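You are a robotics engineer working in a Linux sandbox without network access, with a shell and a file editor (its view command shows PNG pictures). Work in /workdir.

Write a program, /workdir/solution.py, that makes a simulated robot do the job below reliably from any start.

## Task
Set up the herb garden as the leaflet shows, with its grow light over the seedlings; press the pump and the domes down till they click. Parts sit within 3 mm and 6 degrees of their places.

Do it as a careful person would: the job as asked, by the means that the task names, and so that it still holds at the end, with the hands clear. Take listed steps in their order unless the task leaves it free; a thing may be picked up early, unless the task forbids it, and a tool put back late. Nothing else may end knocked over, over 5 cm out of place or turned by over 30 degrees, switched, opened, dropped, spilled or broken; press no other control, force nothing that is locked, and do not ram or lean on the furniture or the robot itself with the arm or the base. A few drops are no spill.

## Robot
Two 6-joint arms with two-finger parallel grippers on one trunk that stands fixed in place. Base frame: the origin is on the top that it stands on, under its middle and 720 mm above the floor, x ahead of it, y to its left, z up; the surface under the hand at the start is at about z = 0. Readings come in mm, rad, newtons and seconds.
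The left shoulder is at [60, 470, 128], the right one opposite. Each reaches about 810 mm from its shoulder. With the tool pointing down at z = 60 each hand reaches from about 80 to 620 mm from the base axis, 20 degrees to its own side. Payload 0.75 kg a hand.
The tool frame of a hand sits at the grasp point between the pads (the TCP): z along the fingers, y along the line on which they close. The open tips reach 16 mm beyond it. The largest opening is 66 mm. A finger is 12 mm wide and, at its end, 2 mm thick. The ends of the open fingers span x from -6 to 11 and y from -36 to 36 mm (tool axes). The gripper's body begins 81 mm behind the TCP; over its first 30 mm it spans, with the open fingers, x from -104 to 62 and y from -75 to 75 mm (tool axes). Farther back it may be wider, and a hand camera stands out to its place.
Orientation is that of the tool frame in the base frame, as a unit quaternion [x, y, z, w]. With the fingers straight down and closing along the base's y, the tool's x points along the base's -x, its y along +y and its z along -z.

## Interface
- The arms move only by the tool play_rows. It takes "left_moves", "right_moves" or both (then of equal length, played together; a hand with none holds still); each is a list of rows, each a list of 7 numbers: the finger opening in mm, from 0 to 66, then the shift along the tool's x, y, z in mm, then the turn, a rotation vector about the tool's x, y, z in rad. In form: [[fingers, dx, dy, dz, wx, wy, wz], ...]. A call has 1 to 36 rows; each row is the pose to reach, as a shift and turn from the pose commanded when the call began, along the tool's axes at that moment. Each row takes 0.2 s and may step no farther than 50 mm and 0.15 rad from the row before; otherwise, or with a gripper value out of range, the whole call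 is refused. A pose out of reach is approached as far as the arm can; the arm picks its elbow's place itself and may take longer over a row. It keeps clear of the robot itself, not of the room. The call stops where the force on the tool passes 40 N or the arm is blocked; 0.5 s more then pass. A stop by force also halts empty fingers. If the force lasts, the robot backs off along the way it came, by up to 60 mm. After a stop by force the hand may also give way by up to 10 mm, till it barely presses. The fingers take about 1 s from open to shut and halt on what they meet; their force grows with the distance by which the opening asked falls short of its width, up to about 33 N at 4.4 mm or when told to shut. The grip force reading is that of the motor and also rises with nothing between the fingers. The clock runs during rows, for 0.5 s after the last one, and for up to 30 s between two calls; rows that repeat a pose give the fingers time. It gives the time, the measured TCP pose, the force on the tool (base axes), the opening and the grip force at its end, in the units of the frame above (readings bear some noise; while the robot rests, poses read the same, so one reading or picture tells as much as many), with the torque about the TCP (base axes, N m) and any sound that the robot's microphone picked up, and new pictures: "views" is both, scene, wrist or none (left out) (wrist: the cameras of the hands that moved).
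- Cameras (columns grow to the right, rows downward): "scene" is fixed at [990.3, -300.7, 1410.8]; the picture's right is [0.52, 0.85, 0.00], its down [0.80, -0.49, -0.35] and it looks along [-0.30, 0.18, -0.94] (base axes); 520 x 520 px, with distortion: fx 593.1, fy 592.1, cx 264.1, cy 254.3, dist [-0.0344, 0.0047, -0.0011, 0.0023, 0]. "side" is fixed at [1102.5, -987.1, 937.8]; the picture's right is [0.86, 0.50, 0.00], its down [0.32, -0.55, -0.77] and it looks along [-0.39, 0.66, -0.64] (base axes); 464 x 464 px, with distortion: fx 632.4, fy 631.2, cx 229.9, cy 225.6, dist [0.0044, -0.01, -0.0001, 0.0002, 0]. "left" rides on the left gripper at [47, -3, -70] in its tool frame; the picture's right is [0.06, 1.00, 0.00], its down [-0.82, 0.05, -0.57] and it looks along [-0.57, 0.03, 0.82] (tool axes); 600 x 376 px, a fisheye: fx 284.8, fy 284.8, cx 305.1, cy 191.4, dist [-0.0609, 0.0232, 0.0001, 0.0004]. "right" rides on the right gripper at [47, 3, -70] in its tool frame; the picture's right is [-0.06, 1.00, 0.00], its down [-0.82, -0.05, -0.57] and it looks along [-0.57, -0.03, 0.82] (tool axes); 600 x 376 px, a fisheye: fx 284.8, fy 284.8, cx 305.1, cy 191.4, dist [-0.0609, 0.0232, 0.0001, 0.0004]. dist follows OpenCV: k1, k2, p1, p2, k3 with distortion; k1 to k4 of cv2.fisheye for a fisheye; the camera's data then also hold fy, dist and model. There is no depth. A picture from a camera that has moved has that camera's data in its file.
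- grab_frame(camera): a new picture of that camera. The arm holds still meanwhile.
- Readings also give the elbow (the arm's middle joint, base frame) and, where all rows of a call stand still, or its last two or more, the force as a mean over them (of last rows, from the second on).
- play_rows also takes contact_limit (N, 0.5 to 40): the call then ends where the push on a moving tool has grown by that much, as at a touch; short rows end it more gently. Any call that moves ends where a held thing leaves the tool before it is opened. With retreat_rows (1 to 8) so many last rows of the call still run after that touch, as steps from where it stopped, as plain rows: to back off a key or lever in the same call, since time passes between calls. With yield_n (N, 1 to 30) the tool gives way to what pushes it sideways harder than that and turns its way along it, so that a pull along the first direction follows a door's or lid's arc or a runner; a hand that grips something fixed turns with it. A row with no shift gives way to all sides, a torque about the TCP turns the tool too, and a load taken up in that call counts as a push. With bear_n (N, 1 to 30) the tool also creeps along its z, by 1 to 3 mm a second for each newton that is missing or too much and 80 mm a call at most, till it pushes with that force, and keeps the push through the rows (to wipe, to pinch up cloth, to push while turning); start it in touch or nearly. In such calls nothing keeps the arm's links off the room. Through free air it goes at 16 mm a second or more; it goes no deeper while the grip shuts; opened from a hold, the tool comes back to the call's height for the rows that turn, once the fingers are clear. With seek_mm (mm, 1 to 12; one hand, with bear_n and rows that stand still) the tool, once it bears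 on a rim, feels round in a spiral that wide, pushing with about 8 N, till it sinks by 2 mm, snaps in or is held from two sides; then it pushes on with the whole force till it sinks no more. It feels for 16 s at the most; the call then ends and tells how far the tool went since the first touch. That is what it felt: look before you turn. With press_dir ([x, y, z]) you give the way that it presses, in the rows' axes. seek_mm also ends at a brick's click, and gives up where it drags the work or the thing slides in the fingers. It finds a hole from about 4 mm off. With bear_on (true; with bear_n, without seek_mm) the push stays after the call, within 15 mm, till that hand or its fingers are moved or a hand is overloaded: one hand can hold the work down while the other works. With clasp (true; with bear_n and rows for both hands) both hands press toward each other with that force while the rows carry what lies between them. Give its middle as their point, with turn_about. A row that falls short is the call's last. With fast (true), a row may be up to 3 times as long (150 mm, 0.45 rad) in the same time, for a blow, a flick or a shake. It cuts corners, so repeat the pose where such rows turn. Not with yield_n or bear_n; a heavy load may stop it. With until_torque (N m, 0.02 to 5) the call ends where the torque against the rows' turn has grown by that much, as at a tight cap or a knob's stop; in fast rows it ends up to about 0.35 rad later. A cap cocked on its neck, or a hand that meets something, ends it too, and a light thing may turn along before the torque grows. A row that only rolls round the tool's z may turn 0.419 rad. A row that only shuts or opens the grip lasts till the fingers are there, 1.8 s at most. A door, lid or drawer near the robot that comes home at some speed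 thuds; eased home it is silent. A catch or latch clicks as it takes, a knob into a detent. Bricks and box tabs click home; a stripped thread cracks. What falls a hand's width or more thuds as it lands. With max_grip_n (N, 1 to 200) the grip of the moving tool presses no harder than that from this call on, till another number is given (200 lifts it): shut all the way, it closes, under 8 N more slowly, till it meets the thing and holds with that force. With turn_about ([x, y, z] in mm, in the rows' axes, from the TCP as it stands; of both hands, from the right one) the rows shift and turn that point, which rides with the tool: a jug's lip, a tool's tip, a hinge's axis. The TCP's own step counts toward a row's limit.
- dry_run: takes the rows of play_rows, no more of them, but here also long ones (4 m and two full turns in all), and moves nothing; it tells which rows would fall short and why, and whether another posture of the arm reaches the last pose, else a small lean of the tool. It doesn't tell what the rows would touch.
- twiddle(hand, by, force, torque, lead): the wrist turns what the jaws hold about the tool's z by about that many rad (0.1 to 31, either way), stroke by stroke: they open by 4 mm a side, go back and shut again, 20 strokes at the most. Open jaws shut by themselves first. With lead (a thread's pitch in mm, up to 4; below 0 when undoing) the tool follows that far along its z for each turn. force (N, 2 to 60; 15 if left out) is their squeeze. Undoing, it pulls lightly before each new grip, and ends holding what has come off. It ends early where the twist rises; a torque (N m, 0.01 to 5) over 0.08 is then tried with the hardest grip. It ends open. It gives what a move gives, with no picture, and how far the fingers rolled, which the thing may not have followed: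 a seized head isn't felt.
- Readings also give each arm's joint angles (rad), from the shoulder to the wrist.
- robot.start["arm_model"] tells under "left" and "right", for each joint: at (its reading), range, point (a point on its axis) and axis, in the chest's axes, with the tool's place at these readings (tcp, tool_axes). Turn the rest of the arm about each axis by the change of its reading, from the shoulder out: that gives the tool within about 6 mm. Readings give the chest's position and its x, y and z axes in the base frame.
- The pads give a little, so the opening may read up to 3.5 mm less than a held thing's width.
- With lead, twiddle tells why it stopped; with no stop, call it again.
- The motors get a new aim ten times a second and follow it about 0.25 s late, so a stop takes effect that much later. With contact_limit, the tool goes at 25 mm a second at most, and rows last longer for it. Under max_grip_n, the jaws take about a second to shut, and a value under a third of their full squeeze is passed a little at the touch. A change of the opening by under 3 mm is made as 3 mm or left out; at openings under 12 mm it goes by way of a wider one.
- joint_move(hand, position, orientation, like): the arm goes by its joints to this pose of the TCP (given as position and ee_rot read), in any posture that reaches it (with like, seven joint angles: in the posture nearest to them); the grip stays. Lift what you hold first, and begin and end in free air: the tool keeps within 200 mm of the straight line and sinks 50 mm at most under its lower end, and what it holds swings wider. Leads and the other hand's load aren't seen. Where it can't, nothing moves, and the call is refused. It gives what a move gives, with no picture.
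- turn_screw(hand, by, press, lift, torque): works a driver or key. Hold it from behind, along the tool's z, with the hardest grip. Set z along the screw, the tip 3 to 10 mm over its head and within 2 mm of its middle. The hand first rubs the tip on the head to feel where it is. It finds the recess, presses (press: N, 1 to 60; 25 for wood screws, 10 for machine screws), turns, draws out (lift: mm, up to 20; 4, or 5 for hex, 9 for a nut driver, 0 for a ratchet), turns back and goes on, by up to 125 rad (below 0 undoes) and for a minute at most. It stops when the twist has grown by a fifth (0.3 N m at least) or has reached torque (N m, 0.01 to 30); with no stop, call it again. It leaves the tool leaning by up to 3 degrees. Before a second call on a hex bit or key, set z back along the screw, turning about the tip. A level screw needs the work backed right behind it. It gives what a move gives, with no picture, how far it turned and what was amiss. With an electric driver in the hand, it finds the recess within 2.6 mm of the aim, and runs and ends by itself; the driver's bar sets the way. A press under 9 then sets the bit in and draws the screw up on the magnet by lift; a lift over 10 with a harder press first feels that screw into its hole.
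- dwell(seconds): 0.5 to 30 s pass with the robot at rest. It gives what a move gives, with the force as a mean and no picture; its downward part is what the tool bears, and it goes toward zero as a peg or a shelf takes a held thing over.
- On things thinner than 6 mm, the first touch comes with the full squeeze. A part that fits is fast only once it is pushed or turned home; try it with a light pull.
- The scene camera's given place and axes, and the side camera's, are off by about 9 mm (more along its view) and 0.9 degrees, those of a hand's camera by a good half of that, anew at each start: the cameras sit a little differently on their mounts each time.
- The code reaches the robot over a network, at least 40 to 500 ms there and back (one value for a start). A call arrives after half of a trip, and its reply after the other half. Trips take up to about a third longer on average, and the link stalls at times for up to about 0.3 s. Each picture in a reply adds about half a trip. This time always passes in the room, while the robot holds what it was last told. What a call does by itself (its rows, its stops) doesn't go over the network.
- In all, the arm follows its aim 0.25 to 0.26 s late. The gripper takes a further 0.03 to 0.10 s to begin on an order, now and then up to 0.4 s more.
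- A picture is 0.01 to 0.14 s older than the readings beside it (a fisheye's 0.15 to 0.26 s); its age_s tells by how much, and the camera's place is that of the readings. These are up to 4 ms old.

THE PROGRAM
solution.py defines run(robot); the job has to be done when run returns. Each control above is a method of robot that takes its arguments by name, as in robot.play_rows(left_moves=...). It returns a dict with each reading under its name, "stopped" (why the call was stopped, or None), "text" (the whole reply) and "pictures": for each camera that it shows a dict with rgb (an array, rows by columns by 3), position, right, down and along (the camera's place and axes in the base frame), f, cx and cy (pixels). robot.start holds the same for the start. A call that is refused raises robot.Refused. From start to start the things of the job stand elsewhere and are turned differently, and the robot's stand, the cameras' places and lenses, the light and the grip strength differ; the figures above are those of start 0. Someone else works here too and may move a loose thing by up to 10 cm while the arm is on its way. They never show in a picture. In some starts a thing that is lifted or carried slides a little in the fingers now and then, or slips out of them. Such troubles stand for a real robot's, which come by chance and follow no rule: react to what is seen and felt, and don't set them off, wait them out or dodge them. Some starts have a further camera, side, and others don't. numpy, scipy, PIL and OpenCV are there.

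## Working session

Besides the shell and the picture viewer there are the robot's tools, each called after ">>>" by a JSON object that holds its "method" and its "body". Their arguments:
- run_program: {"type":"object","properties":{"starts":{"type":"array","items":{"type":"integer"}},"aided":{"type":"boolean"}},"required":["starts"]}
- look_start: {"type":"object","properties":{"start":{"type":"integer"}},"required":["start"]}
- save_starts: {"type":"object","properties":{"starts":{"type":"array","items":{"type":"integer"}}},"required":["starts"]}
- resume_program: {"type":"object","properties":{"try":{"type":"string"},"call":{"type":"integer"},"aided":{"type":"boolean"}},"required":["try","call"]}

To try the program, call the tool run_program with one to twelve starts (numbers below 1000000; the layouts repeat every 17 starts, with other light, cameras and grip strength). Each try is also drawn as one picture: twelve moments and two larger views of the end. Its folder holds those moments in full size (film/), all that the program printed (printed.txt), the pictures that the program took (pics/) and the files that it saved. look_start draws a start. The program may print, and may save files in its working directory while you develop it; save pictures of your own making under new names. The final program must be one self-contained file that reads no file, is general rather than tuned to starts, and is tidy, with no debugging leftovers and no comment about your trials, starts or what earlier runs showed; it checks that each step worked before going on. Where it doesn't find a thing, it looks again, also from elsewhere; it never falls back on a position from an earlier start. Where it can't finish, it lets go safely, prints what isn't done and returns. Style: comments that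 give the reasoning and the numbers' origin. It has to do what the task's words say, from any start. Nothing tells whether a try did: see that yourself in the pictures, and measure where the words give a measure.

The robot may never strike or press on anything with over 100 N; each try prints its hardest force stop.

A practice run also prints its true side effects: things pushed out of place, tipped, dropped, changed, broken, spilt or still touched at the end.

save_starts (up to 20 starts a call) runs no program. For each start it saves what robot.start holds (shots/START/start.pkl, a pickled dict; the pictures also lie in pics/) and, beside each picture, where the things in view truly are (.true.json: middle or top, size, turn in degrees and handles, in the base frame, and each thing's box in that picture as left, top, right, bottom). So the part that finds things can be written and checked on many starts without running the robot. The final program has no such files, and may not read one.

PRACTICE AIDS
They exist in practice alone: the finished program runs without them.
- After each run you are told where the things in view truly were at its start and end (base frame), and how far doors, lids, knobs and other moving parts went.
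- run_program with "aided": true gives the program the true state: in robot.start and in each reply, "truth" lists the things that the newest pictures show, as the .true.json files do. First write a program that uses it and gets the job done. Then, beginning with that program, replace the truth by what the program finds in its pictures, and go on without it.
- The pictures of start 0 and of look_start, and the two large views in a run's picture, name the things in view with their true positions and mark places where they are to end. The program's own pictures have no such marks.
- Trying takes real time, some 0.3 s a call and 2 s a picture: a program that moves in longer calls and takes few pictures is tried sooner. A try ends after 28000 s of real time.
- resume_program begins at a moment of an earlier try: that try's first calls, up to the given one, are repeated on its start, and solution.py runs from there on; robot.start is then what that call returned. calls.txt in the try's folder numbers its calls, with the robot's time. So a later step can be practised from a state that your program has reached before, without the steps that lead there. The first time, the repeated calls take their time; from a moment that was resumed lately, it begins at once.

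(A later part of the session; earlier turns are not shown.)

>>> {"method": "run_program", "body": {"starts": [3001,3004,3007,3008,3009,3010,3011], "aided": true}}

```text
start 3001: the program ran to its end; ended at 2321 s after 993 calls; force stops 0; side effects: none; picture: runs/033_start3001/film.png
truly, at the start (base frame, mm): herb garden tank middle [462.0, -26.0, 43.0], turned 86.0 degrees; level float middle [561.0, -299.0, 61.0], turned 86.0 degrees; garden deck middle [375.0, -337.0, 26.0], turned 86.0 degrees; net pot middle [623.0, -191.0, 23.0], turned 131.0 degrees; basil seedling middle [564.0, 156.0, 38.0], turned 104.0 degrees; net pot middle [490.0, -395.0, 36.0], turned 71.0 degrees; basil seedling middle [654.0, 303.0, 19.0], turned -82.0 degrees; net pot middle [488.0, -216.0, 36.0], turned -176.0 degrees; basil seedling middle [597.0, 410.0, 46.0], turned -166.0 degrees; grow light middle [462.0, 322.0, 17.0], turned 94.0 degrees; water pump middle [550.0, -475.0, 24.0], turned -21.0 degrees; seedling dome middle [472.0, 275.0, 39.0], turned 94.0 degrees; seedling dome middle [421.0, 346.0, 39.0], turned 94.0 degrees; seedling dome middle [460.0, 423.0, 39.0], turned 94.0 degrees; seedling board middle [473.0, 324.0, 4.0], turned 94.0 degrees; herb garden leaflet middle [173.0, 10.0, 133.0], turned 91.0 degrees
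truly, at the end (base frame, mm): herb garden tank middle [463.0, -27.0, 43.0], turned 86.0 degrees; level float middle [504.0, 88.0, 59.0], turned 48.0 degrees; garden deck middle [464.0, -12.0, 87.0], turned 86.0 degrees; net pot middle [467.0, 55.0, 68.0], turned -54.0 degrees; basil seedling middle [465.0, -14.0, 82.0], turned 85.0 degrees; net pot middle [461.0, -80.0, 68.0], turned 98.0 degrees; basil seedling middle [462.0, -81.0, 82.0], turned -118.0 degrees; net pot middle [464.0, -14.0, 68.0], turned -178.0 degrees; basil seedling middle [467.0, 56.0, 82.0], turned 147.0 degrees; grow light middle [462.0, 322.0, 17.0], turned 94.0 degrees; water pump middle [464.0, -13.0, 22.0], turned 86.0 degrees; seedling dome middle [461.0, -80.0, 114.0], turned -119.0 degrees; seedling dome middle [464.0, -14.0, 114.0], turned 4.0 degrees; seedling dome middle [467.0, 55.0, 114.0], turned 76.0 degrees; seedling board middle [473.0, 323.0, 4.0], turned 94.0 degrees; herb garden leaflet middle [173.0, 10.0, 133.0], turned 91.0 degrees
END Trouble('dev stop')
['floa 120', 'pump 93', 'deck 143', 'pot 160', 'pot 99', 'pot 79', 'seed 151', 'seed 73', 'seed 73', 'DROP', 'dome 502', 'DROP', 'dome 342', 'DROP', 'dome 309']

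start 3004: the program ran to its end; ended at 1765 s after 955 calls; force stops 0; side effects: none; picture: runs/033_start3004/film.png
truly, at the start (base frame, mm): herb garden tank middle [464.0, -20.0, 43.0], turned 93.0 degrees; level float middle [583.0, -311.0, 61.0], turned 91.0 degrees; garden deck middle [365.0, -469.0, 21.0], turned 94.0 degrees; net pot middle [372.0, -268.0, 36.0], turned 15.0 degrees; basil seedling middle [598.0, 151.0, 46.0], turned -105.0 degrees; net pot middle [464.0, -263.0, 36.0], turned 171.0 degrees; basil seedling middle [659.0, 357.0, 19.0], turned 83.0 degrees; net pot middle [560.0, -233.0, 36.0], turned 110.0 degrees; basil seedling middle [557.0, 368.0, 46.0], turned 85.0 degrees; grow light middle [462.0, 282.0, 17.0], turned 85.0 degrees; water pump middle [596.0, -478.0, 24.0], turned 78.0 degrees; seedling dome middle [464.0, 235.0, 39.0], turned 85.0 degrees; seedling dome middle [426.0, 313.0, 39.0], turned 85.0 degrees; seedling dome middle [624.0, 252.0, 36.0], turned -62.0 degrees; seedling board middle [473.0, 282.0, 4.0], turned 85.0 degrees; deck board middle [476.0, -363.0, 8.0], turned 91.0 degrees
truly, at the end (base frame, mm): herb garden tank middle [464.0, -20.0, 43.0], turned 93.0 degrees; level float middle [491.0, 99.0, 59.0], turned -175.0 degrees; garden deck middle [464.0, -5.0, 87.0], turned 93.0 degrees; net pot middle [465.0, -4.0, 68.0], turned -119.0 degrees; basil seedling middle [466.0, -6.0, 82.0], turned -115.0 degrees; net pot middle [471.0, -72.0, 68.0], turned -51.0 degrees; basil seedling middle [472.0, -73.0, 82.0], turned -169.0 degrees; net pot middle [460.0, 64.0, 68.0], turned 139.0 degrees; basil seedling middle [460.0, 62.0, 82.0], turned 60.0 degrees; grow light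 middle [455.0, 268.0, 17.0], turned 81.0 degrees; water pump middle [463.0, -6.0, 22.0], turned 93.0 degrees; seedling dome middle [469.0, -73.0, 114.0], turned 135.0 degrees; seedling dome middle [460.0, 64.0, 114.0], turned 5.0 degrees; seedling dome middle [465.0, -4.0, 114.0], turned 21.0 degrees; deck board middle [476.0, -363.0, 8.0], turned 91.0 degrees; seedling board middle [468.0, 276.0, 4.0], turned 83.0 degrees
END Trouble('dev stop')
['floa 138', 'pump 90', 'deck 138', 'pot 171', 'pot 62', 'pot 63', 'seed 130', 'seed 80', 'seed 67', 'DROP', 'dome 191', 'DROP', 'dome 186', 'DROP', 'dome 305']

start 3007: the program ran to its end; ended at 2906 s after 1345 calls; force stops 1, the hardest at 40 N; side effects: none; picture: runs/033_start3007/film.png
truly, at the start (base frame, mm): herb garden tank middle [494.0, -20.0, 43.0], turned 101.0 degrees; level float middle [613.0, -288.0, 61.0], turned 86.0 degrees; garden deck middle [350.0, -373.0, 23.0], turned 170.0 degrees; net pot middle [396.0, -254.0, 36.0], turned -18.0 degrees; basil seedling middle [545.0, 302.0, 46.0], turned 99.0 degrees; net pot middle [614.0, -526.0, 23.0], turned 35.0 degrees; basil seedling middle [624.0, 334.0, 38.0], turned 32.0 degrees; net pot middle [593.0, -227.0, 36.0], turned 107.0 degrees; basil seedling middle [626.0, 410.0, 38.0], turned 35.0 degrees; grow light middle [452.0, 338.0, 17.0], turned 99.0 degrees; water pump middle [535.0, -366.0, 24.0], turned 174.0 degrees; seedling dome middle [466.0, 292.0, 39.0], turned 99.0 degrees; seedling dome middle [410.0, 358.0, 39.0], turned 99.0 degrees; seedling dome middle [442.0, 438.0, 39.0], turned 99.0 degrees; herb garden leaflet middle [180.0, -10.0, 133.0], turned 90.0 degrees; seedling board middle [463.0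, 340.0, 4.0], turned 99.0 degrees
truly, at the end (base frame, mm): herb garden tank middle [494.0, -21.0, 43.0], turned 101.0 degrees; level float middle [504.0, 101.0, 59.0], turned 36.0 degrees; garden deck middle [490.0, -7.0, 87.0], turned 101.0 degrees; net pot middle [504.0, -75.0, 68.0], turned -6.0 degrees; basil seedling middle [504.0, -76.0, 82.0], turned 155.0 degrees; net pot middle [478.0, 59.0, 68.0], turned 169.0 degrees; basil seedling middle [491.0, -7.0, 82.0], turned -111.0 degrees; net pot middle [490.0, -8.0, 68.0], turned 114.0 degrees; basil seedling middle [480.0, 58.0, 82.0], turned -25.0 degrees; grow light middle [452.0, 338.0, 17.0], turned 99.0 degrees; water pump middle [491.0, -7.0, 22.0], turned -79.0 degrees; seedling dome middle [504.0, -75.0, 114.0], turned 118.0 degrees; seedling dome middle [490.0, -8.0, 114.0], turned 79.0 degrees; seedling dome middle [584.0, 20.0, 24.0], turned -19.0 degrees; seedling board middle [463.0, 340.0, 4.0], turned 99.0 degrees; deck board middle [502.0, -331.0, 8.0], turned 86.0 degrees
END Trouble('dev stop')
['floa 117', 'pump 78', 'deck 114', 'pot 122', 'pot 62', 'pot 60', 'seed 94', 'seed 65', 'seed 61', 'DROP', 'dome 449', 'DROP', 'dome 623', 'DROP', 'dome FAIL']

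start 3008: the program ran to its end; ended at 2876 s after 1199 calls; force stops 0; side effects: none; picture: runs/033_start3008/film.png
truly, at the start (base frame, mm): herb garden tank middle [501.0, 31.0, 43.0], turned -98.0 degrees; level float middle [605.0, -234.0, 61.0], turned 86.0 degrees; garden deck middle [419.0, -273.0, 26.0], turned 86.0 degrees; net pot middle [529.0, -202.0, 36.0], turned 151.0 degrees; basil seedling middle [620.0, 418.0, 38.0], turned -114.0 degrees; net pot middle [530.0, -280.0, 36.0], turned 86.0 degrees; basil seedling middle [649.0, 492.0, 19.0], turned -64.0 degrees; net pot middle [618.0, -308.0, 36.0], turned 178.0 degrees; basil seedling middle [629.0, 263.0, 38.0], turned -156.0 degrees; grow light middle [445.0, 384.0, 17.0], turned 83.0 degrees; water pump middle [617.0, -383.0, 24.0], turned 75.0 degrees; seedling dome middle [445.0, 336.0, 39.0], turned 83.0 degrees; seedling dome middle [410.0, 415.0, 39.0], turned 83.0 degrees; seedling dome middle [463.0, 483.0, 39.0], turned 83.0 degrees; seedling board middle [456.0, 383.0, 4.0], turned 83.0 degrees; deck board middle [494.0, -278.0, 8.0], turned 86.0 degrees
truly, at the end (base frame, mm): herb garden tank middle [418.0, 65.0, 43.0], turned -97.0 degrees; level float middle [371.0, -48.0, 59.0], turned -26.0 degrees; garden deck middle [415.0, 50.0, 87.0], turned -97.0 degrees; net pot middle [424.0, 117.0, 68.0], turned 148.0 degrees; basil seedling middle [425.0, 117.0, 82.0], turned -147.0 degrees; net pot middle [416.0, 50.0, 68.0], turned 109.0 degrees; basil seedling middle [407.0, -19.0, 82.0], turned -43.0 degrees; net pot middle [407.0, -18.0, 68.0], turned -141.0 degrees; basil seedling middle [416.0, 50.0, 82.0], turned 175.0 degrees; grow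 light middle [445.0, 384.0, 17.0], turned 83.0 degrees; water pump middle [416.0, 51.0, 22.0], turned 83.0 degrees; seedling dome middle [416.0, 50.0, 114.0], turned -5.0 degrees; seedling dome middle [407.0, -18.0, 114.0], turned -118.0 degrees; seedling dome middle [476.0, 381.0, 34.0], turned -180.0 degrees; seedling board middle [456.0, 383.0, 4.0], turned 83.0 degrees; deck board middle [494.0, -278.0, 8.0], turned 86.0 degrees
END Trouble('dev stop')
['floa 186', 'pump 103', 'deck 172', 'pot 75', 'pot 82', 'pot 82', 'seed 166', 'seed 81', 'seed 91', 'DROP', 'dome 242', 'DROP', 'dome 690', 'DROP', 'dome FAIL']

start 3009: the program ran to its end; ended at 1918 s after 934 calls; force stops 0; side effects: none; picture: runs/033_start3009/film.png
truly, at the start (base frame, mm): herb garden tank middle [465.0, -40.0, 43.0], turned 94.0 degrees; level float middle [570.0, -290.0, 61.0], turned 90.0 degrees; garden deck middle [387.0, -341.0, 26.0], turned 90.0 degrees; net pot middle [498.0, -330.0, 36.0], turned -78.0 degrees; basil seedling middle [647.0, 292.0, 19.0], turned -87.0 degrees; net pot middle [633.0, -505.0, 23.0], turned -127.0 degrees; basil seedling middle [543.0, 308.0, 46.0], turned 89.0 degrees; net pot middle [495.0, -522.0, 23.0], turned 164.0 degrees; basil seedling middle [626.0, 424.0, 38.0], turned -1.0 degrees; grow light middle [456.0, 287.0, 17.0], turned 89.0 degrees; water pump middle [576.0, -405.0, 24.0], turned 178.0 degrees; seedling dome middle [461.0, 240.0, 39.0], turned 89.0 degrees; seedling dome middle [612.0, 142.0, 35.0], turned -75.0 degrees; seedling dome middle [465.0, 388.0, 39.0], turned 89.0 degrees; herb garden leaflet middle [157.0, -96.0, 133.0], turned 91.0 degrees; seedling board middle [467.0, 287.0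, 4.0], turned 89.0 degrees
truly, at the end (base frame, mm): herb garden tank middle [465.0, -40.0, 43.0], turned 94.0 degrees; level float middle [489.0, 80.0, 59.0], turned 78.0 degrees; garden deck middle [463.0, -26.0, 87.0], turned 94.0 degrees; net pot middle [468.0, -95.0, 68.0], turned -36.0 degrees; basil seedling middle [468.0, -94.0, 82.0], turned 69.0 degrees; net pot middle [463.0, -27.0, 68.0], turned -54.0 degrees; basil seedling middle [465.0, -27.0, 82.0], turned -15.0 degrees; net pot middle [457.0, 43.0, 68.0], turned -36.0 degrees; basil seedling middle [456.0, 43.0, 82.0], turned -42.0 degrees; grow light middle [456.0, 287.0, 17.0], turned 89.0 degrees; water pump middle [464.0, -26.0, 22.0], turned -86.0 degrees; seedling dome middle [463.0, -27.0, 114.0], turned 77.0 degrees; seedling dome middle [468.0, -95.0, 114.0], turned -66.0 degrees; seedling dome middle [457.0, 43.0, 114.0], turned -122.0 degrees; seedling board middle [467.0, 287.0, 4.0], turned 89.0 degrees; deck board middle [463.0, -341.0, 8.0], turned 90.0 degrees
END Trouble('dev stop')
['floa 106', 'pump 76', 'deck 126', 'pot 78', 'pot 73', 'pot 62', 'seed 134', 'seed 86', 'seed 69', 'DROP', 'dome 257', 'DROP', 'dome 441', 'DROP', 'dome 254']

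start 3010: the program ran to its end; ended at 1761 s after 897 calls; force stops 0; side effects: none; picture: runs/033_start3010/film.png
truly, at the start (base frame, mm): herb garden tank middle [473.0, 49.0, 43.0], turned 89.0 degrees; level float middle [603.0, -256.0, 61.0], turned 83.0 degrees; garden deck middle [415.0, -285.0, 26.0], turned 83.0 degrees; net pot middle [537.0, -367.0, 36.0], turned -37.0 degrees; basil seedling middle [611.0, 226.0, 46.0], turned 54.0 degrees; net pot middle [526.0, -264.0, 36.0], turned -68.0 degrees; basil seedling middle [651.0, 415.0, 19.0], turned 85.0 degrees; net pot middle [621.0, -114.0, 23.0], turned -38.0 degrees; basil seedling middle [550.0, 434.0, 46.0], turned 90.0 degrees; grow light middle [464.0, 339.0, 17.0], turned 90.0 degrees; water pump middle [614.0, -437.0, 22.0], turned 90.0 degrees; seedling dome middle [470.0, 292.0, 39.0], turned 90.0 degrees; seedling dome middle [425.0, 366.0, 39.0], turned 90.0 degrees; seedling dome middle [470.0, 440.0, 39.0], turned 90.0 degrees; seedling board middle [475.0, 340.0, 4.0], turned 90.0 degrees; deck board middle [490.0, -293.0, 8.0], turned 83.0 degrees
truly, at the end (base frame, mm): herb garden tank middle [473.0, 50.0, 43.0], turned 89.0 degrees; level float middle [509.0, 166.0, 59.0], turned -70.0 degrees; garden deck middle [474.0, 64.0, 87.0], turned 89.0 degrees; net pot middle [474.0, -4.0, 68.0], turned 7.0 degrees; basil seedling middle [474.0, 63.0, 82.0], turned 36.0 degrees; net pot middle [474.0, 65.0, 68.0], turned 54.0 degrees; basil seedling middle [475.0, -3.0, 82.0], turned 61.0 degrees; net pot middle [475.0, 132.0, 68.0], turned -135.0 degrees; basil seedling middle [475.0, 131.0, 82.0], turned 60.0 degrees; grow light middle [464.0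, 339.0, 17.0], turned 90.0 degrees; water pump middle [474.0, 64.0, 22.0], turned 89.0 degrees; seedling dome middle [474.0, -4.0, 114.0], turned -170.0 degrees; seedling dome middle [474.0, 65.0, 114.0], turned -51.0 degrees; seedling dome middle [475.0, 132.0, 114.0], turned -174.0 degrees; seedling board middle [475.0, 340.0, 4.0], turned 90.0 degrees; herb garden leaflet middle [195.0, -5.0, 133.0], turned 95.0 degrees
END Trouble('dev stop')
['floa 152', 'pump 138', 'deck 125', 'pot 137', 'pot 76', 'pot 68', 'seed 128', 'seed 62', 'seed 62', 'DROP', 'dome 148', 'DROP', 'dome 139', 'DROP', 'dome 377']

start 3011: the program ran to its end; ended at 954 s after 434 calls; force stops 0; side effects: hg pot2 on the floor; picture: runs/033_start3011/film.png
truly, at the start (base frame, mm): herb garden tank middle [501.0, -32.0, 43.0], turned 86.0 degrees; level float middle [614.0, -308.0, 61.0], turned 82.0 degrees; garden deck middle [413.0, -390.0, 25.0], turned -91.0 degrees; net pot middle [529.0, -376.0, 36.0], turned -6.0 degrees; basil seedling middle [584.0, 276.0, 46.0], turned 85.0 degrees; net pot middle [543.0, -283.0, 36.0], turned -111.0 degrees; basil seedling middle [611.0, 217.0, 38.0], turned 42.0 degrees; net pot middle [617.0, -527.0, 23.0], turned -178.0 degrees; basil seedling middle [616.0, 433.0, 38.0], turned -110.0 degrees; grow light middle [445.0, 281.0, 17.0], turned 83.0 degrees; water pump middle [523.0, -202.0, 20.0], turned -7.0 degrees; seedling dome middle [446.0, 233.0, 39.0], turned 83.0 degrees; seedling dome middle [409.0, 312.0, 39.0], turned 83.0 degrees; seedling dome middle [463.0, 380.0, 39.0], turned 83.0 degrees; seedling board middle [456.0, 280.0, 4.0], turned 83.0 degrees; herb garden leaflet middle [195.0, -126.0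, 133.0], turned 80.0 degrees
truly, at the end (base frame, mm): herb garden tank middle [501.0, -31.0, 43.0], turned 86.0 degrees; level float middle [542.0, 83.0, 59.0], turned 125.0 degrees; garden deck middle [502.0, -18.0, 87.0], turned 86.0 degrees; net pot middle [529.0, -376.0, 36.0], turned -6.0 degrees; basil seedling middle [584.0, 276.0, 46.0], turned 85.0 degrees; net pot middle [543.0, -283.0, 36.0], turned -111.0 degrees; basil seedling middle [611.0, 217.0, 38.0], turned 42.0 degrees; net pot middle [1630.0, -588.0, -692.0], turned 6.0 degrees; basil seedling middle [616.0, 433.0, 38.0], turned -110.0 degrees; grow light middle [445.0, 281.0, 17.0], turned 83.0 degrees; water pump middle [502.0, -18.0, 22.0], turned -94.0 degrees; seedling dome middle [446.0, 233.0, 39.0], turned 83.0 degrees; seedling dome middle [409.0, 312.0, 39.0], turned 83.0 degrees; seedling dome middle [463.0, 380.0, 39.0], turned 83.0 degrees; deck board middle [500.0, -343.0, 8.0], turned 82.0 degrees; seedling board middle [456.0, 280.0, 4.0], turned 83.0 degrees
END Lost("can't find the pot again")
['floa 164', 'pump 221', 'deck 159', 'pot FAIL']
```

```bash
cd /workdir; awk '/######## step 4/,0' runs/033_start3011/log.txt | cut -c1-220 | head -70
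```

```text
 327  703 ######## step 4 pot cpu 42
 327  703 =plan [R [[-6.2 -1.7 49.6] ?] None]
 327  703 lift R pot[ 621.7 -528.4   22.6] [[-6.2 -1.7 49.6] ?]
 332  717    fit#76 [330, 332] pot 0.88[0.9 0.9] d[ 0.7 -0.7 -0.6] r[0.1 0.4 0.1]
 332  717   =refit True pot[ 622.4 -529.1   22. ] axis [ 0.2  -0.95  0.24]
 334  722    fit#77 [330, 332, 334] pot 0.89[0.9 0.9 0.9] d[-0.   0.2  0. ] r[0.2 0.2 0. ]
 334  722   =refit True pot[ 622.4 -528.9   22.1] axis [ 0.2  -0.95  0.24]
 340  732  =grip opening 52.5 lean 27 camup 0.4 at [ 0.  0. 42.]
 342  734  fit#78 [342] pot 0.91[1.] d[ 0.2  0.4 -0.2] r[-0.9 -0.2 -0.3]
 342  734  fit#79 [342] pot 0.91[1.] d[ 0.2  0.4 -0.2] r[-0.9 -0.2 -0.3]
 342  734 insert R [68.  0. 40.]
 343  737    REPLY stopped in row 7 (right hand): the held thing left the tool; the commanded pose is now the measured one ['heard: thud, thud', 'stopped in row 7 (right hand): the held thing left the tool; the commanded
 343  737  !! insert Stopped('stopped in row 7 (right hand): the held thing left the tool; the commanded pose is now the measured one')
 343  737 TROUBLE stopped in row 7 (right hand): the held thing left the tool; the commanded pose is now the measured one; trying again
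 343  737 recover pot[ 648.6 -381.1   67.7] [68.  0. 40.] False
 345  740  find_again pot[ 648.6 -380.7   67.9]
 356  767   search pot None
 356  767   search pot None
 364  788   search pot None
 364  788   search pot None
 434  954   search pot None
 434  954   search pot None
 434  954   !! find_again Lost("can't find the pot again")
 434  954  !! recover Lost("can't find the pot again")
 434  954 FAILED can't find the pot again
Traceback (most recent call last):
  File "solution.py", line 2693, in run
    G.work(); G.withdraw(); print('DONE',G.undone())
    ~~~~~~^^
  File "solution.py", line 2506, in work
    self.install(kind, pose(x * X + LEVEL[kind] * Z))
    ~~~~~~~~~~~~^^^^^^^^^^^^^^^^^^^^^^^^^^^^^^^^^^^^^
  File "solution.py", line 2665, in install
    try: _install(self,kind,seat); STATE.setdefault('res',[]).append('%s %.0f'%(kind[:4],STATE['t']-t0))
         ~~~~~~~~^^^^^^^^^^^^^^^^
  File "solution.py", line 2473, in install
    self.recover(part, seat, len(troubles) > 1 or isinstance(troubles[-1], Misfit))
    ~~~~~~~~~~~~^^^^^^^^^^^^^^^^^^^^^^^^^^^^^^^^^^^^^^^^^^^^^^^^^^^^^^^^^^^^^^^^^^^
  File "solution.py", line 2588, in g
    try: r=f(self,*a,**k)
           ~^^^^^^^^^^^^^
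  File "solution.py", line 2460, in recover
    self.find_again(part)
    ~~~~~~~~~~~~~~~^^^^^^
  File "solution.py", line 2588, in g
    try: r=f(self,*a,**k)
           ~^^^^^^^^^^^^^
  File "solution.py", line 1945, in find_again
    raise Lost(f"can't find the {thing.kind} again")
<run_path>.Lost: can't find the pot again

 434  954 cpu 53.232259001
```

```bash
cd /workdir && awk '/######## step 12/,0' runs/033_start3008/log.txt | grep -v "fit#" | cut -c1-200 | head -130
```

```text
 903 2143 ######## step 12 dome cpu 117
 903 2143 =plan None
 903 2143 nudge dome[297.7 -43.   31.4]
 907 2155  =refit False dome[297.7 -43.   31.4] axis [-0.39  0.8  -0.45]
 910 2164  =refit False dome[297.7 -43.   31.4] axis [-0.39  0.8  -0.45]
 910 2164  find_again dome[297.7 -43.   31.4]
 921 2191   search dome [289. -23.  25.] 0.75 up -0.47
 921 2191  !! nudge Trouble('the dome was not where it had been')
 921 2191 TROUBLE the dome was not where it had been; trying again
 921 2191 =plan None
 921 2191 nudge dome[289.1 -22.8  24.9]
 926 2207  =refit True dome[289.9 -23.3  25.5] axis [-0.38 -0.78 -0.49]
 934 2236  find_again dome[290.1 -63.3  25.5]
 938 2243   TRUE [407  51 114] t0 [397 -17 114] t0 [308 -54  24] t122
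 944 2258   search dome [305. -55.  25.] 0.76 up -0.54
 944 2258 TROUBLE no way to take a dome; trying again
 944 2258 =plan None
 944 2258 nudge dome[305.4 -54.7  25.3]
 949 2277  =refit True tank[408.1  61.7  43. ] axis [-0.01 -0.    1.  ]
 953 2286  =refit True dome[305.4 -54.2  25.1] axis [-0.08 -0.84 -0.53]
 962 2315  find_again dome[289.2 -90.7  25.1]
 966 2322   TRUE [407  51 114] t0 [397 -17 114] t0 [283 -65  24] t127
 972 2337   search dome [281. -66.  26.] 0.70 up -0.62
 972 2337 TROUBLE no way to take a dome; trying again
 972 2337 =plan [R [[-8.8  0.  16.7] 53.00] [[559.9  -3.9  28.2] None]]
 972 2337 lift R dome[281.2 -65.8  26.2] [[-8.8  0.  16.7] 53.00]
 978 2354   =refit True dome[280.6 -65.6  25.1] axis [ 0.54 -0.57 -0.62]
 981 2365   =refit True dome[280.7 -65.4  26.1] axis [ 0.53 -0.57 -0.62]
 985 2373  =grip opening 48.5 lean 8 camup -0.1 at [ 0. -0. 22.]
 987 2375  TRUE [407  51 114] t0 [397 -17 114] t0 [284 -65  47] t127
 987 2375 set_down R [559.9  -3.9  28.2]
 990 2386  TRUE [407  51 114] t0 [397 -17 114] t0 [561  28  56] t86
 996 2397  =lower False [1.8 1.1 8.3]
 999 2402 =plan [L [[-6.6 -3.8 65.3] 13.60] None]
 999 2402 lift L dome[561.8  27.9  29.5] [[-6.6 -3.8 65.3] 13.60]
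1002 2412  TRUE [407  51 114] t0 [397 -17 114] t0 [556  40  24] t119
1005 2424  =refit True tank[406.9  61.   42.2] axis [-0. -0.  1.]
1010 2436   =refit False dome[561.8  27.9  29.5] axis [0. 1. 0.]
1012 2441   =refit False dome[561.8  27.9  29.5] axis [0. 1. 0.]
1012 2441   find_again dome[561.8  27.9  29.5]
1024 2479    search dome [552.  36.  23.] 0.78 up -0.48
1024 2479   !! grip Trouble('the dome was not where it had been')
1024 2479  !! lift Trouble('the dome was not where it had been')
1024 2479 TROUBLE the dome was not where it had been; trying again
1024 2479 recover dome[552.3  35.5  22.7] [-68.   0.  83.] False
1024 2479 =plan [L [[-9.6 -2.6 24.8] 53.00] None]
1024 2479 lift L dome[552.3  35.5  22.7] [[-9.6 -2.6 24.8] 53.00]
1029 2489   =refit True dome[553.   36.4  22.5] axis [-0.16  0.86 -0.48]
1031 2496   =refit True dome[553.2  36.4  22.7] axis [-0.15  0.86 -0.49]
1040 2513   !! grip Trouble('the fingers missed the dome')
1040 2513  !! lift Trouble('the fingers missed the dome')
1040 2513 TROUBLE the fingers missed the dome; trying again
1040 2513 recover dome[553.2  36.4  22.7] [-68.   0.  83.] False
1040 2513 =plan [L [[-9.6 -2.6 24.8] 53.00] None]
1040 2513 lift L dome[553.2  36.4  22.7] [[-9.6 -2.6 24.8] 53.00]
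1043 2520   TRUE [407  51 114] t0 [397 -17 114] t0 [555  40  24] t119
1045 2526   =refit True dome[552.5  35.7  23.7] axis [-0.14  0.85 -0.5 ]
1047 2532   =refit True dome[552.5  35.8  23.6] axis [-0.13  0.86 -0.5 ]
1055 2548   !! grip Trouble('the fingers missed the dome')
1055 2548  !! lift Trouble('the fingers missed the dome')
1055 2548 TROUBLE the fingers missed the dome; trying again
1055 2548 recover dome[552.5  35.8  23.6] [-68.   0.  83.] False
1055 2548 =plan [L [[-10.    0.   24.5] 53.00] [[309.9  95.3  26.6] None]]
1055 2548 lift L dome[552.5  35.8  23.6] [[-10.    0.   24.5] 53.00]
1060 2563   =refit True dome[552.1  36.1  23.6] axis [-0.13  0.86 -0.49]
1062 2569   =refit True dome[551.7  36.1  23.2] axis [-0.14  0.86 -0.48]
1070 2584  =grip opening 48.5 lean 29 camup 0.5 at [ 0.  0. 22.]
1072 2586  TRUE [407  51 114] t0 [397 -17 114] t0 [557  38  44] t120
1072 2586 set_down L [309.9  95.3  26.6]
1074 2593  TRUE [407  51 114] t0 [397 -17 114] t0 [312 125  53] t90
1081 2606  =lower False [-2.8 -3.2 19.4]
1084 2612 =plan [L [[-7.7  0.  65.3] 13.60] None]
1084 2612 lift L dome[307.3 122.5  38.3] [[-7.7  0.  65.3] 13.60]
1087 2616   TRUE [416  50 114] t0 [407 -18 114] t0 [298 136  24] t122
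1089 2622   =refit True dome[297.1 126.8  36.7] axis [-0.    1.   -0.06]
1092 2634   =refit True dome[296.3 127.8  35.4] axis [-0.01  1.   -0.09]
1101 2651   !! grip Trouble('the fingers missed the dome')
1101 2651  !! lift Trouble('the fingers missed the dome')
1101 2651 TROUBLE the fingers missed the dome; trying again
1101 2651 recover dome[296.3 127.8  35.4] [-68.   0.  83.] False
1101 2651 =plan [L [[-11.3   0.   57.4] 13.60] None]
1101 2651 lift L dome[296.3 127.8  35.4] [[-11.3   0.   57.4] 13.60]
1104 2656   TRUE [416  50 114] t0 [407 -18 114] t0 [299 129  24] t119
1106 2661   =refit True dome[296.8 125.7  27.3] axis [ 0.04  0.98 -0.22]
1108 2668   =refit True dome[296.8 125.4  23.8] axis [-0.03  0.94 -0.34]
1118 2687   !! grip Trouble('the fingers missed the dome')
1118 2687  !! lift Trouble('the fingers missed the dome')
1118 2687 TROUBLE the fingers missed the dome; trying again
1118 2687 recover dome[296.8 125.4  23.8] [-68.   0.  83.] False
1118 2687 =plan [L [[-12.9   0.   61.6] 13.60] None]
1118 2687 lift L dome[296.8 125.4  23.8] [[-12.9   0.   61.6] 13.60]
1121 2693   TRUE [416  50 114] t0 [407 -18 114] t0 [301 120  24] t122
1123 2699   =refit True dome[299.7 118.4  23.9] axis [-0.09  0.84 -0.54]
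1123 2699   !! grip Trouble('the dome lies otherwise than it seemed')
1123 2699  !! lift Trouble('the dome lies otherwise than it seemed')
1123 2699 TROUBLE the dome lies otherwise than it seemed; trying again
1123 2699 recover dome[299.7 118.4  23.9] [-68.   0.  83.] False
1123 2699 =plan [L [[-13.1   0.   61.2] 13.60] None]
1123 2699 lift L dome[299.7 118.4  23.9] [[-13.1   0.   61.2] 13.60]
1129 2713   =refit True dome[299.7 118.6  23.7] axis [-0.1   0.84 -0.54]
1131 2718   =refit True dome[299.4 118.5  23.5] axis [-0.09  0.84 -0.54]
1136 2727  =grip opening 12.2 lean 40 camup 0.6 at [-3.  0. 57.]
1138 2729  TRUE [416  50 114] t0 [407 -18 114] t0 [300 121  50] t122
1138 2729 insert L [-68.   0.  83.]
1140 2739  FORCED DROP at [278. 128. 189.] tank frame [-64. 136. 190.] near +
1141 2741  !! insert Stopped('dev drop')
1141 2741 TROUBLE dev drop; trying again
1141 2741 recover dome[286.6 132.6 199.8] [-68.   0.  83.] False
1143 2744  find_again dome[286.7 132.5 199.7]
1148 2756   TRUE [416  50 114] t0 [407 -18 114] t0 [333 103  24] t119
1154 2770   search dome [331. 100.  24.] 0.69 up -0.47
1154 2770 =plan [L [[-6.2  1.7 13.9] 53.00] [[547.7 331.   28.6] None]]
1154 2770 lift L dome[330.6 100.   24.4] [[-6.2  1.7 13.9] 53.00]
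1160 2787   =refit True dome[331.2 101.   24.1] axis [ 0.81 -0.34 -0.47]
1164 2804   =refit True dome[331.7 101.1  24.2] axis [ 0.82 -0.33 -0.48]
1171 2817   !! grip Trouble('the fingers missed the dome')
1171 2817  !! lift Trouble('the fingers missed the dome')
1171 2817 TROUBLE the fingers missed the dome; trying again
1171 2817 recover dome[331.7 101.1  24.2] [-68.   0.  83.] False
1171 2817 =plan [L [[-8.2  4.7 17.9] 53.00] [[479.8 345.6  28.6] None]]
1171 2817 lift L dome[331.7 101.1  24.2] [[-8.2  4.7 17.9] 53.00]
1174 2822   TRUE [416  50 114] t0 [407 -18 114] t0 [333 104  24] t119
1177 2831   =refit True dome[331.2 102.   22.2] axis [ 0.81 -0.35 -0.48]
1179 2836   =refit True dome[331.  103.2  24.2] axis [ 0.81 -0.34 -0.48]
1187 2850  =grip opening 48.7 lean 31 camup -0.1 at [ 0.  0. 22.]
1189 2852  TRUE [416  50 114] t0 [407 -18 114] t0 [334 103  49] t118
1189 2852 set_down L [479.8 345.6  28.6]
1192 2863  TRUE [416  50 114] t0 [407 -18 114] t0 [482 377  59] t89
1196 2871  =lower False [ 1.8 -0.2 13.5]
1199 2876 FAILED the dome could not be put in
```

```bash
cd /workdir && awk '/######## step 12/,0' runs/033_start3007/log.txt | grep -v "fit#\|!! \|recover\|^ *[0-9]* *[0-9]* lift" | cut -c1-170 | head -90; grep -h "=grip" runs/03[13]_*/log.txt | grep "0. 22\.\]" | awk '{print $5}' | sort -n | tr '\n' ' '; echo; grep -h "missed" runs/0[23]*/log.txt | grep TROUBLE | sed 's/.*TROUBLE//' | sort | uniq -c
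```

```text
1008 2001 ######## step 12 dome cpu 102
1008 2001 =plan [L [[-1.9  0.  68.1] 13.60] None]
1013 2015  =refit True tank[498.5 -23.8  45.2] axis [-0.01 -0.01  1.  ]
1018 2028   =refit True dome[447.9 433.5  40.6] axis [0.01 0.   1.  ]
1020 2032   =refit True dome[448.3 434.1  40.6] axis [0.   0.02 1.  ]
1025 2040  =grip opening 12.2 lean 22 camup -0.4 at [-0.  0. 58.]
1027 2041  TRUE [504 -75 114] t0 [490  -8 114] t0 [444 438  65] t1
1027 2041 insert L [68.  0. 83.]
1029 2047    REPLY None ['heard: thud']
1029 2047  FORCED DROP at [482.  55. 193.] tank frame [ 68.   1. 190.] near +
1030 2049 TROUBLE dev drop; trying again
1034 2054  TRUE [504 -75 114] t0 [490  -8 114] t0 [580  59  24] t119
1041 2075  find_again dome[480.3  57.2 120.4]
1053 2112   search dome [586.  57.  29.] 0.82 up -0.52
1053 2112 TROUBLE the dome doesn't sit in its place; trying again
1053 2112 =plan None
1053 2112 nudge dome[586.2  56.6  28.9]
1057 2122  =refit True dome[587.   56.5  27. ] axis [-0.84  0.2  -0.5 ]
1067 2150  find_again dome[619.5  33.1  27. ]
1071 2157   TRUE [504 -75 114] t0 [490  -8 114] t0 [584  54  24] t119
1077 2170   search dome [591.  50.  27.] 0.80 up -0.49
1077 2170 TROUBLE no way to take a dome; trying again
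1077 2170 =plan None
1077 2170 nudge dome[590.6  49.7  27.2]
1082 2185  =refit True tank[499.3 -23.8  44.4] axis [-0.01 -0.    1.  ]
1086 2196  =refit True dome[591.1  48.2  27.2] axis [-0.77  0.42 -0.49]
1096 2226  find_again dome[606.7  11.4  27.2]
1100 2232   TRUE [504 -75 114] t0 [490  -8 114] t0 [573  40  24] t122
1107 2248   search dome [579.  34.  27.] 0.70 up -0.56
1107 2248 TROUBLE no way to take a dome; trying again
1107 2248 =plan None
1107 2248 nudge dome[578.7  34.4  26.9]
1111 2264  =refit True tank[499.2 -23.6  44.6] axis [-0.01 -0.01  1.  ]
1115 2273  =refit True dome[580.6  36.2  26.9] axis [-0.63  0.55 -0.55]
1120 2288  =refit True tank[499.3 -20.7  43.2] axis [-0.01 -0.    1.  ]
1125 2301  =refit True dome[578.4  37.5  28.2] axis [-0.63  0.55 -0.55]
1125 2301 TROUBLE no way to take a dome; trying again
1125 2301 =plan None
1125 2301 nudge dome[578.4  37.5  28.2]
1131 2321  =refit True tank[499.  -23.3  45.4] axis [-0. -0.  1.]
1135 2328  =refit True dome[579.1  35.   27.3] axis [-0.65  0.53 -0.55]
1140 2344  =refit True tank[498.7 -20.6  43.7] axis [-0.01 -0.    1.  ]
1145 2359  =refit True dome[578.3  37.3  26.4] axis [-0.65  0.54 -0.53]
1145 2359 TROUBLE no way to take a dome; trying again
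1145 2359 =plan None
1145 2359 nudge dome[578.3  37.3  26.4]
1150 2375  =refit True tank[498.8 -22.8  44.2] axis [-0.01 -0.    1.  ]
1155 2391  =refit True dome[579.9  35.5  27. ] axis [-0.64  0.54 -0.54]
1165 2424  find_again dome[591.7  -2.7  27. ]
1169 2429   TRUE [504 -75 114] t0 [490  -8 114] t0 [576  41  24] t119
1175 2439   search dome [581.  40.  25.] 0.68 up -0.47
1175 2439 TROUBLE no way to take a dome; trying again
1175 2439 =plan None
1175 2439 nudge dome[581.1  40.1  25.3]
1180 2453  =refit True tank[499.  -22.7  44. ] axis [-0.01 -0.    1.  ]
1184 2464  =refit True dome[583.3  38.6  27. ] axis [-0.71  0.5  -0.5 ]
1192 2491  find_again dome[616.3  16.   27. ]
1196 2497   TRUE [504 -75 114] t0 [490  -8 114] t0 [584  53  24] t122
1202 2507   search dome [590.  48.  28.] 0.78 up -0.54
1202 2507 TROUBLE no way to take a dome; trying again
1202 2507 =plan None
1202 2507 nudge dome[590.1  48.1  28. ]
1208 2530  =refit True tank[499.8 -23.1  44.6] axis [-0. -0.  1.]
1212 2538  =refit True dome[590.4  49.3  27.6] axis [-0.81  0.18 -0.56]
1221 2568  find_again dome[618.4  20.7  27.6]
1225 2573   TRUE [504 -75 114] t0 [490  -8 114] t0 [584  49  24] t119
1231 2586   search dome [590.  45.  27.] 0.76 up -0.49
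1231 2586 TROUBLE no way to take a dome; trying again
1231 2586 =plan None
1231 2586 nudge dome[589.9  44.9  27.4]
1237 2606  =refit True tank[499.4 -23.   45.2] axis [-0. -0.  1.]
1242 2619  =refit True dome[590.7  45.4  27.4] axis [-0.82  0.29 -0.49]
1251 2645  find_again dome[610.3  10.5  27.4]
1255 2652   TRUE [504 -75 114] t0 [490  -8 114] t0 [585  49  24] t119
1261 2664   search dome [591.  44.  28.] 0.74 up -0.49
1261 2664 TROUBLE no way to take a dome; trying again
1261 2664 =plan None
1261 2664 nudge dome[591.2  44.4  28. ]
1265 2676  =refit True tank[499.8 -23.   45.4] axis [-0. -0.  1.]
1269 2684  =refit True dome[592.4  45.5  26.3] axis [-0.81  0.34 -0.48]
1278 2713  find_again dome[610.2   9.7  26.3]
1282 2719   TRUE [504 -75 114] t0 [490  -8 114] t0 [584  20  24] t119
1288 2736   search dome [590.  15.  27.] 0.76 up -0.47
1288 2736 TROUBLE no way to take a dome; trying again
1288 2736 =plan None
1288 2736 nudge dome[590.2  15.5  26.8]
1293 2754  =refit True tank[498.6 -23.3  44.8] axis [-0.   -0.01  1.  ]
1297 2764  =refit True dome[590.7  15.7  27. ] axis [-0.52  0.7  -0.49]
1303 2786  =refit True tank[498.7 -21.   44.1] axis [-0.   -0.01  1.  ]
1307 2795  =refit True dome[588.8  17.9  27.1] axis [-0.54  0.7  -0.47]
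47.6 47.6 47.7 48.2 48.3 48.5 48.5 48.5 48.6 48.7 48.7 48.7 48.7 48.8 49.0 49.0 49.0 49.0 49.1 49.3 49.3 49.6 49.7 49.8 
     17  the fingers missed the dome; trying again
      2  the fingers missed the pot; trying again
      1  the fingers missed the pump; trying again
```

```bash
cd /workdir && sed -n 1,126p src/55_parts.py; cat mockt.py | tail -30
```

```text
# ------------------------------------------------------------------- parts
# The sizes are measured from close-up pictures. A part's origin is the middle of its underside as
# it stands in the garden. The tank's x runs from the light's socket toward the float's tube.

RIM, FLOOR, DECK_TOP = 85.0, 6.0, 80.0
SOCKET, TUBE = np.array([-138.5, 0, 0]), np.array([102.8, -32.9, 0])
HOLES = (-68.0, 0.0, 68.0)
LEAFLET_LEAN = 0.55


def tank_shape(closed):
    shape = Shape().box((-122, -55, 0), (122, 55, 2), "white")
    shape.walls(0 * Z, (121.4, 54), (124.8, 57.5), RIM, "white", 7)
    shape.walls(SOCKET, (10.25, 10.25), (14, 14), RIM, "white", 3.5)
    shape.box(SOCKET + [-14, -14, 0], SOCKET + [14, 14, RIM - 8], "white", rounding=0.9, spacing=5.1)
    if closed:
        return shape.box((-120, -53, DECK_TOP - 4), (120, 53, DECK_TOP), "mint")
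    shape.walls(FLOOR * Z, (21.15, 16.15), (24.3, 19.3), 6, "mint", 3.5, foot=True)
    return shape.revolved([(14.2, FLOOR), (14.2, 28)], "red", TUBE[:2]).round_hole(TUBE + 28 * Z, 11.8, 1, "red")


def deck_shape():
    shape = Shape().box((-120.3, -53.3, 0), (120.3, 53.3, 3.7), "mint", spacing=7)
    for height, face in ((0, -1), (3.7, 1)):
        shape.round_hole(TUBE + height * Z, 5.6, face, "mint")
        for x in HOLES:
            shape.round_hole(np.array([x, 0, height]), 24.4, face, "mint")
    for x in (111, -111):
        shape.box((x - 2.9, -13.5, 3.7), (x + 2.9, 13.5, 21.8), "mint", rounding=0.9, spacing=3.9, pitch=5)
    return shape


def leaflet_shape():
    """The sheet leans back on its stand; the origin is the middle of its foot."""
    back = unit([-LEAFLET_LEAN, 0, 1])
    face, top = np.cross(Y, back), back * 265 / back[2]
    shape = Shape().solid(np.array([corner + y * Y for corner in (0 * X, top, top * [1, 0, 0]) for y in (-210, 210)]), "paper")
    shape.edge(np.outer(np.arange(-200, 201, 10), Y), Y, face, -Z, "paper")
    for sign in (1, -1):
        shape.edge(np.outer(np.arange(10, 300, 10), back) + sign * 210 * Y, back, face, -face + sign * 0.01 * Y, "paper")
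    return shape


SHAPES = {
    "tank": tank_shape(False),
    "closed tank": tank_shape(True),
    "deck": deck_shape(),
    "leaflet": leaflet_shape(),
    "pump": Shape().box((-20, -15, 0), (20, 15, 23.3), "dark", rounding=2.5, spacing=2.9, pitch=5)
                   .revolved([(4.2, 23.3), (4.2, 31)], "blue"),
    "float": Shape().revolved([(10.65, 0), (10.65, 17.2)], "white", rounding=1.5)
                    .revolved([(3.85, 17.2), (3.85, 105)], "red", rounding=2.5),
    "pot": Shape().revolved([(16, 0), (23.3, 40)], "dark").revolved([(27.5, 40), (27.5, 43)], "dark")
                  .revolved([(23.2, 43), (23.2, 55)], "dark").round_hole(55 * Z, 20.3, 1, "dark"),
    "seedling": Shape().revolved([(12.9, 0), (19.1, 39), (19.1, 56)], "peat", rounding=1)
                       .revolved([(6, 60), (16, 67), (14, 75)], "leaf", rings=[], outline=False),
    "dome": Shape().revolved([(26.5, 0), (26.5, 30), (18.3, 47.4), (10, 50)], "glass", rings=[0, 1, 2])
                   .revolved([(6.8, 50), (6.8, 61.5)], "mint", rounding=1),
    "light": Shape().box((-9, -9, 0), (9, 9, 197), "metal", spacing=6.1)
                    .box((-8.5, -8.4, 197), (228.5, 8.4, 213), "white", rounding=1.5, spacing=6.1),
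}
ROUND = ("float", "pot", "seedling", "dome")

# The ways in which each thing can rest on the table, the usual ones first.
ON_SIDE, OVER = rot_x(-90 * DEG), rot_x(180 * DEG)
RESTS = {
    "tank": [np.eye(3)], "closed tank": [np.eye(3)], "deck": [np.eye(3)], "leaflet": [np.eye(3)],
    "pump": [np.eye(3), ON_SIDE, rot_y(90 * DEG), rot_x(153 * DEG)],
    "float": [np.eye(3), rot_y(94.5 * DEG)],
    "pot": [np.eye(3), rot_y(76 * DEG), OVER],
    "seedling": [np.eye(3), rot_y(81 * DEG)],
    "dome": [np.eye(3), rot_y(90 * DEG), rot_y(119 * DEG)],
    "light": [ON_SIDE, ON_SIDE.T],
}


def resting(kind, axes, place):
    """The pose in which a thing, so turned, has its middle over a place and its lowest point at its height."""
    corners = SHAPES[kind].corners @ axes.T
    middle = (corners.min(0) + corners.max(0)) / 2
    return pose(place - np.r_[middle[:2], corners[:, 2].min()], axes)


@functools.cache
def hand_shape(opening, whole=True):
    """The two fingers; if whole, also the rail, the camera, the bracket opposite to it and the wrist."""
    shape = Shape()
    sections = ((16, (-4, 9), (0, 2)), (0, (-9, 12), (0.5, 8)), (-42, (-25, 23), (4, 26)),
                (-55, (-30, 28), (5, 27)), (-80, (-24, 24), (5, 27)))
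    for sign in (1, -1):
        shape.solid(np.array([[x, sign * (opening / 2 + y), z] for z, xs, ys in sections for x in xs for y in ys]), pitch=7)
    if whole:
        shape.box((-30, -77, -100), (30, 77, -79), pitch=12).box((30, -22, -111), (62, 22, -70), pitch=12)
        shape.box((-104, -27, -150), (-30, 27, -90), pitch=18).box((-35, -32, -220), (35, 32, -100), pitch=24)
    return shape


LINK = Shape().box((-35, -38, -25), (35, 38, 310), pitch=100)       # the forearm, or the upper arm

# Where a part is taken: the point between the pads, the line on which they close, the width there,
# how far the fingertips go beyond that point, and a cost that puts the better grips first.
GRIPS = {
    "pump": [((0, 0, z), axis, width, depth, cost + more) for z, depth, cost in ((18, 8, 0), (18, 4, 0.4), (8, 4, 0.8))
             for axis, width, more in ((Y, 30, 0), (X, 40, 0.2))],
    "float": [((0, 0, 96), Y, 7.7, 8, 0), ((0, 0, 70), Y, 7.7, 6, 0.3), ((0, 0, 10), Y, 21, 4, 0.6)],
    "deck": [((x, 0, 14), X, 5.6, depth, (7 - depth) / 8) for x in (111, -111) for depth in (7, 3.5)],
    "pot": [((0, 0, 41.5), Y, 55, 6, 0)],
    "seedling": [((0, 0, 48), Y, 38.2, 6, 0), ((0, 0, 30), Y, 35.3, 6, 3)],
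    "dome": [((0, 0, 57), Y, 13.6, depth, (5 - depth) / 8) for depth in (5, 2.5)] + [((0, 0, 22), Y, 53, 6, 2)],
    "light": [(site, axis, 17, depth, (10 - depth) / 12) for depth in (10, 4.5) for site, axes in
              [((x, 0, 205), (Y, Z)) for x in (30, 60, 90, 130)] + [((0, 0, z), (X, Y)) for z in (80, 115, 145, 175)] for axis in axes],
    "tank": [((x, y, RIM - 6), Y, 3.5, 6, abs(x) / 40) for x in (-40, -10, 20) for y in (55.7, -55.7)],
}
BALANCE = {"light": np.array([55.0, 0, 150]), "deck": np.zeros(3)}      # the long parts' centres of weight

# For each part: its height in the tank's frame, and the squeeze (N), which is light for the plants and the thin pots.
LEVEL = {"pump": FLOOR, "float": FLOOR, "deck": 76, "pot": 40, "seedling": 43, "dome": 83, "light": 29.5}
SQUEEZE = {"pump": 200, "float": 20, "deck": 200, "pot": 10, "seedling": 5, "dome": 200, "light": 200, "tank": 200}
# The heights over its place at which a part meets a mouth that it has to enter: the deck first meets the
# float's stem and then the rim. From the height CLEAR, a dome also clears the leaves.
MOUTHS = {"pump": (6,), "float": (22,), "deck": (35, 9), "pot": (40,), "seedling": (52,), "dome": (12,), "light": (55.5,)}
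CLEAR = {kind: mouths[0] + 12 for kind, mouths in MOUTHS.items()} | {"dome": 45}
# The deck's top and the pot's brim, in the frame of the part that goes in: fingers stay above them.
GUARD = {"pot": 40, "seedling": 52}
    if self.held: self.held.pose=self.tool@self.in_hand
Arm.send=send
_lower=Arm.lower
def lower(s,*a):
    STATE['low']=1; r=_lower(s,*a); STATE['low']=0; return r
Arm.lower=lower
_st=Arm.straight
def st(s,g,step=12,free=True):
    STATE['low']=not free; _st(s,g,step,free); STATE['low']=0
Arm.straight=st
def push(s,q,p,f): s.clicks+=f[2]<-12
Arm.push=push
_inst=Gardener.install
def install(s,k,seat): L('########',k); _inst(s,k,seat)
Gardener.install=install
View.n=0; TR=[]
for s in map(int,sys.argv[1:]):
    LOG=open(f'/tmp/mock{s}.txt','w'); STATE.update(calls=0,t=0,depth=0)
    rob=R0(); rob.pics=0; rob.start=pickle.load(open(f'shots/{s}/start.pkl','rb')); G=Gardener(rob); t0=time.process_time()
    def survey():
        G.things=things_of(layout(s),np.random.default_rng(s)); G.garden=[t for t in G.things if t.kind=='tank']; G.first_place=G.tank.centre
        if os.environ.get('TANK'): G.tank.pose=shifted(G.tank.pose,np.r_[np.array(eval(os.environ['TANK']))-G.tank.centre[:2],0])
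        G.things.append(block('chair',(275,-1100,-50),(362,min(-520,min(t.corners[:,1].min() for t in G.things))+8,165)))
        for a in G.arms.values(): a.reading=round_trip_posture(a.side,5,330,270,0,10,0); a.command=a.reading-sag(a.reading)
    G.survey=survey
    try: G.work(); r='done'
    except Exception as e: r=repr(e); log(traceback.format_exc())
    print(s,r,'in',len(G.garden),'calls',STATE['calls'],'pics',rob.pics,'t %.0f cpu %.0f'%(STATE['t'],time.process_time()-t0),flush=True)

pickle.dump(TR,open(os.environ['OUT'],'wb'))
```

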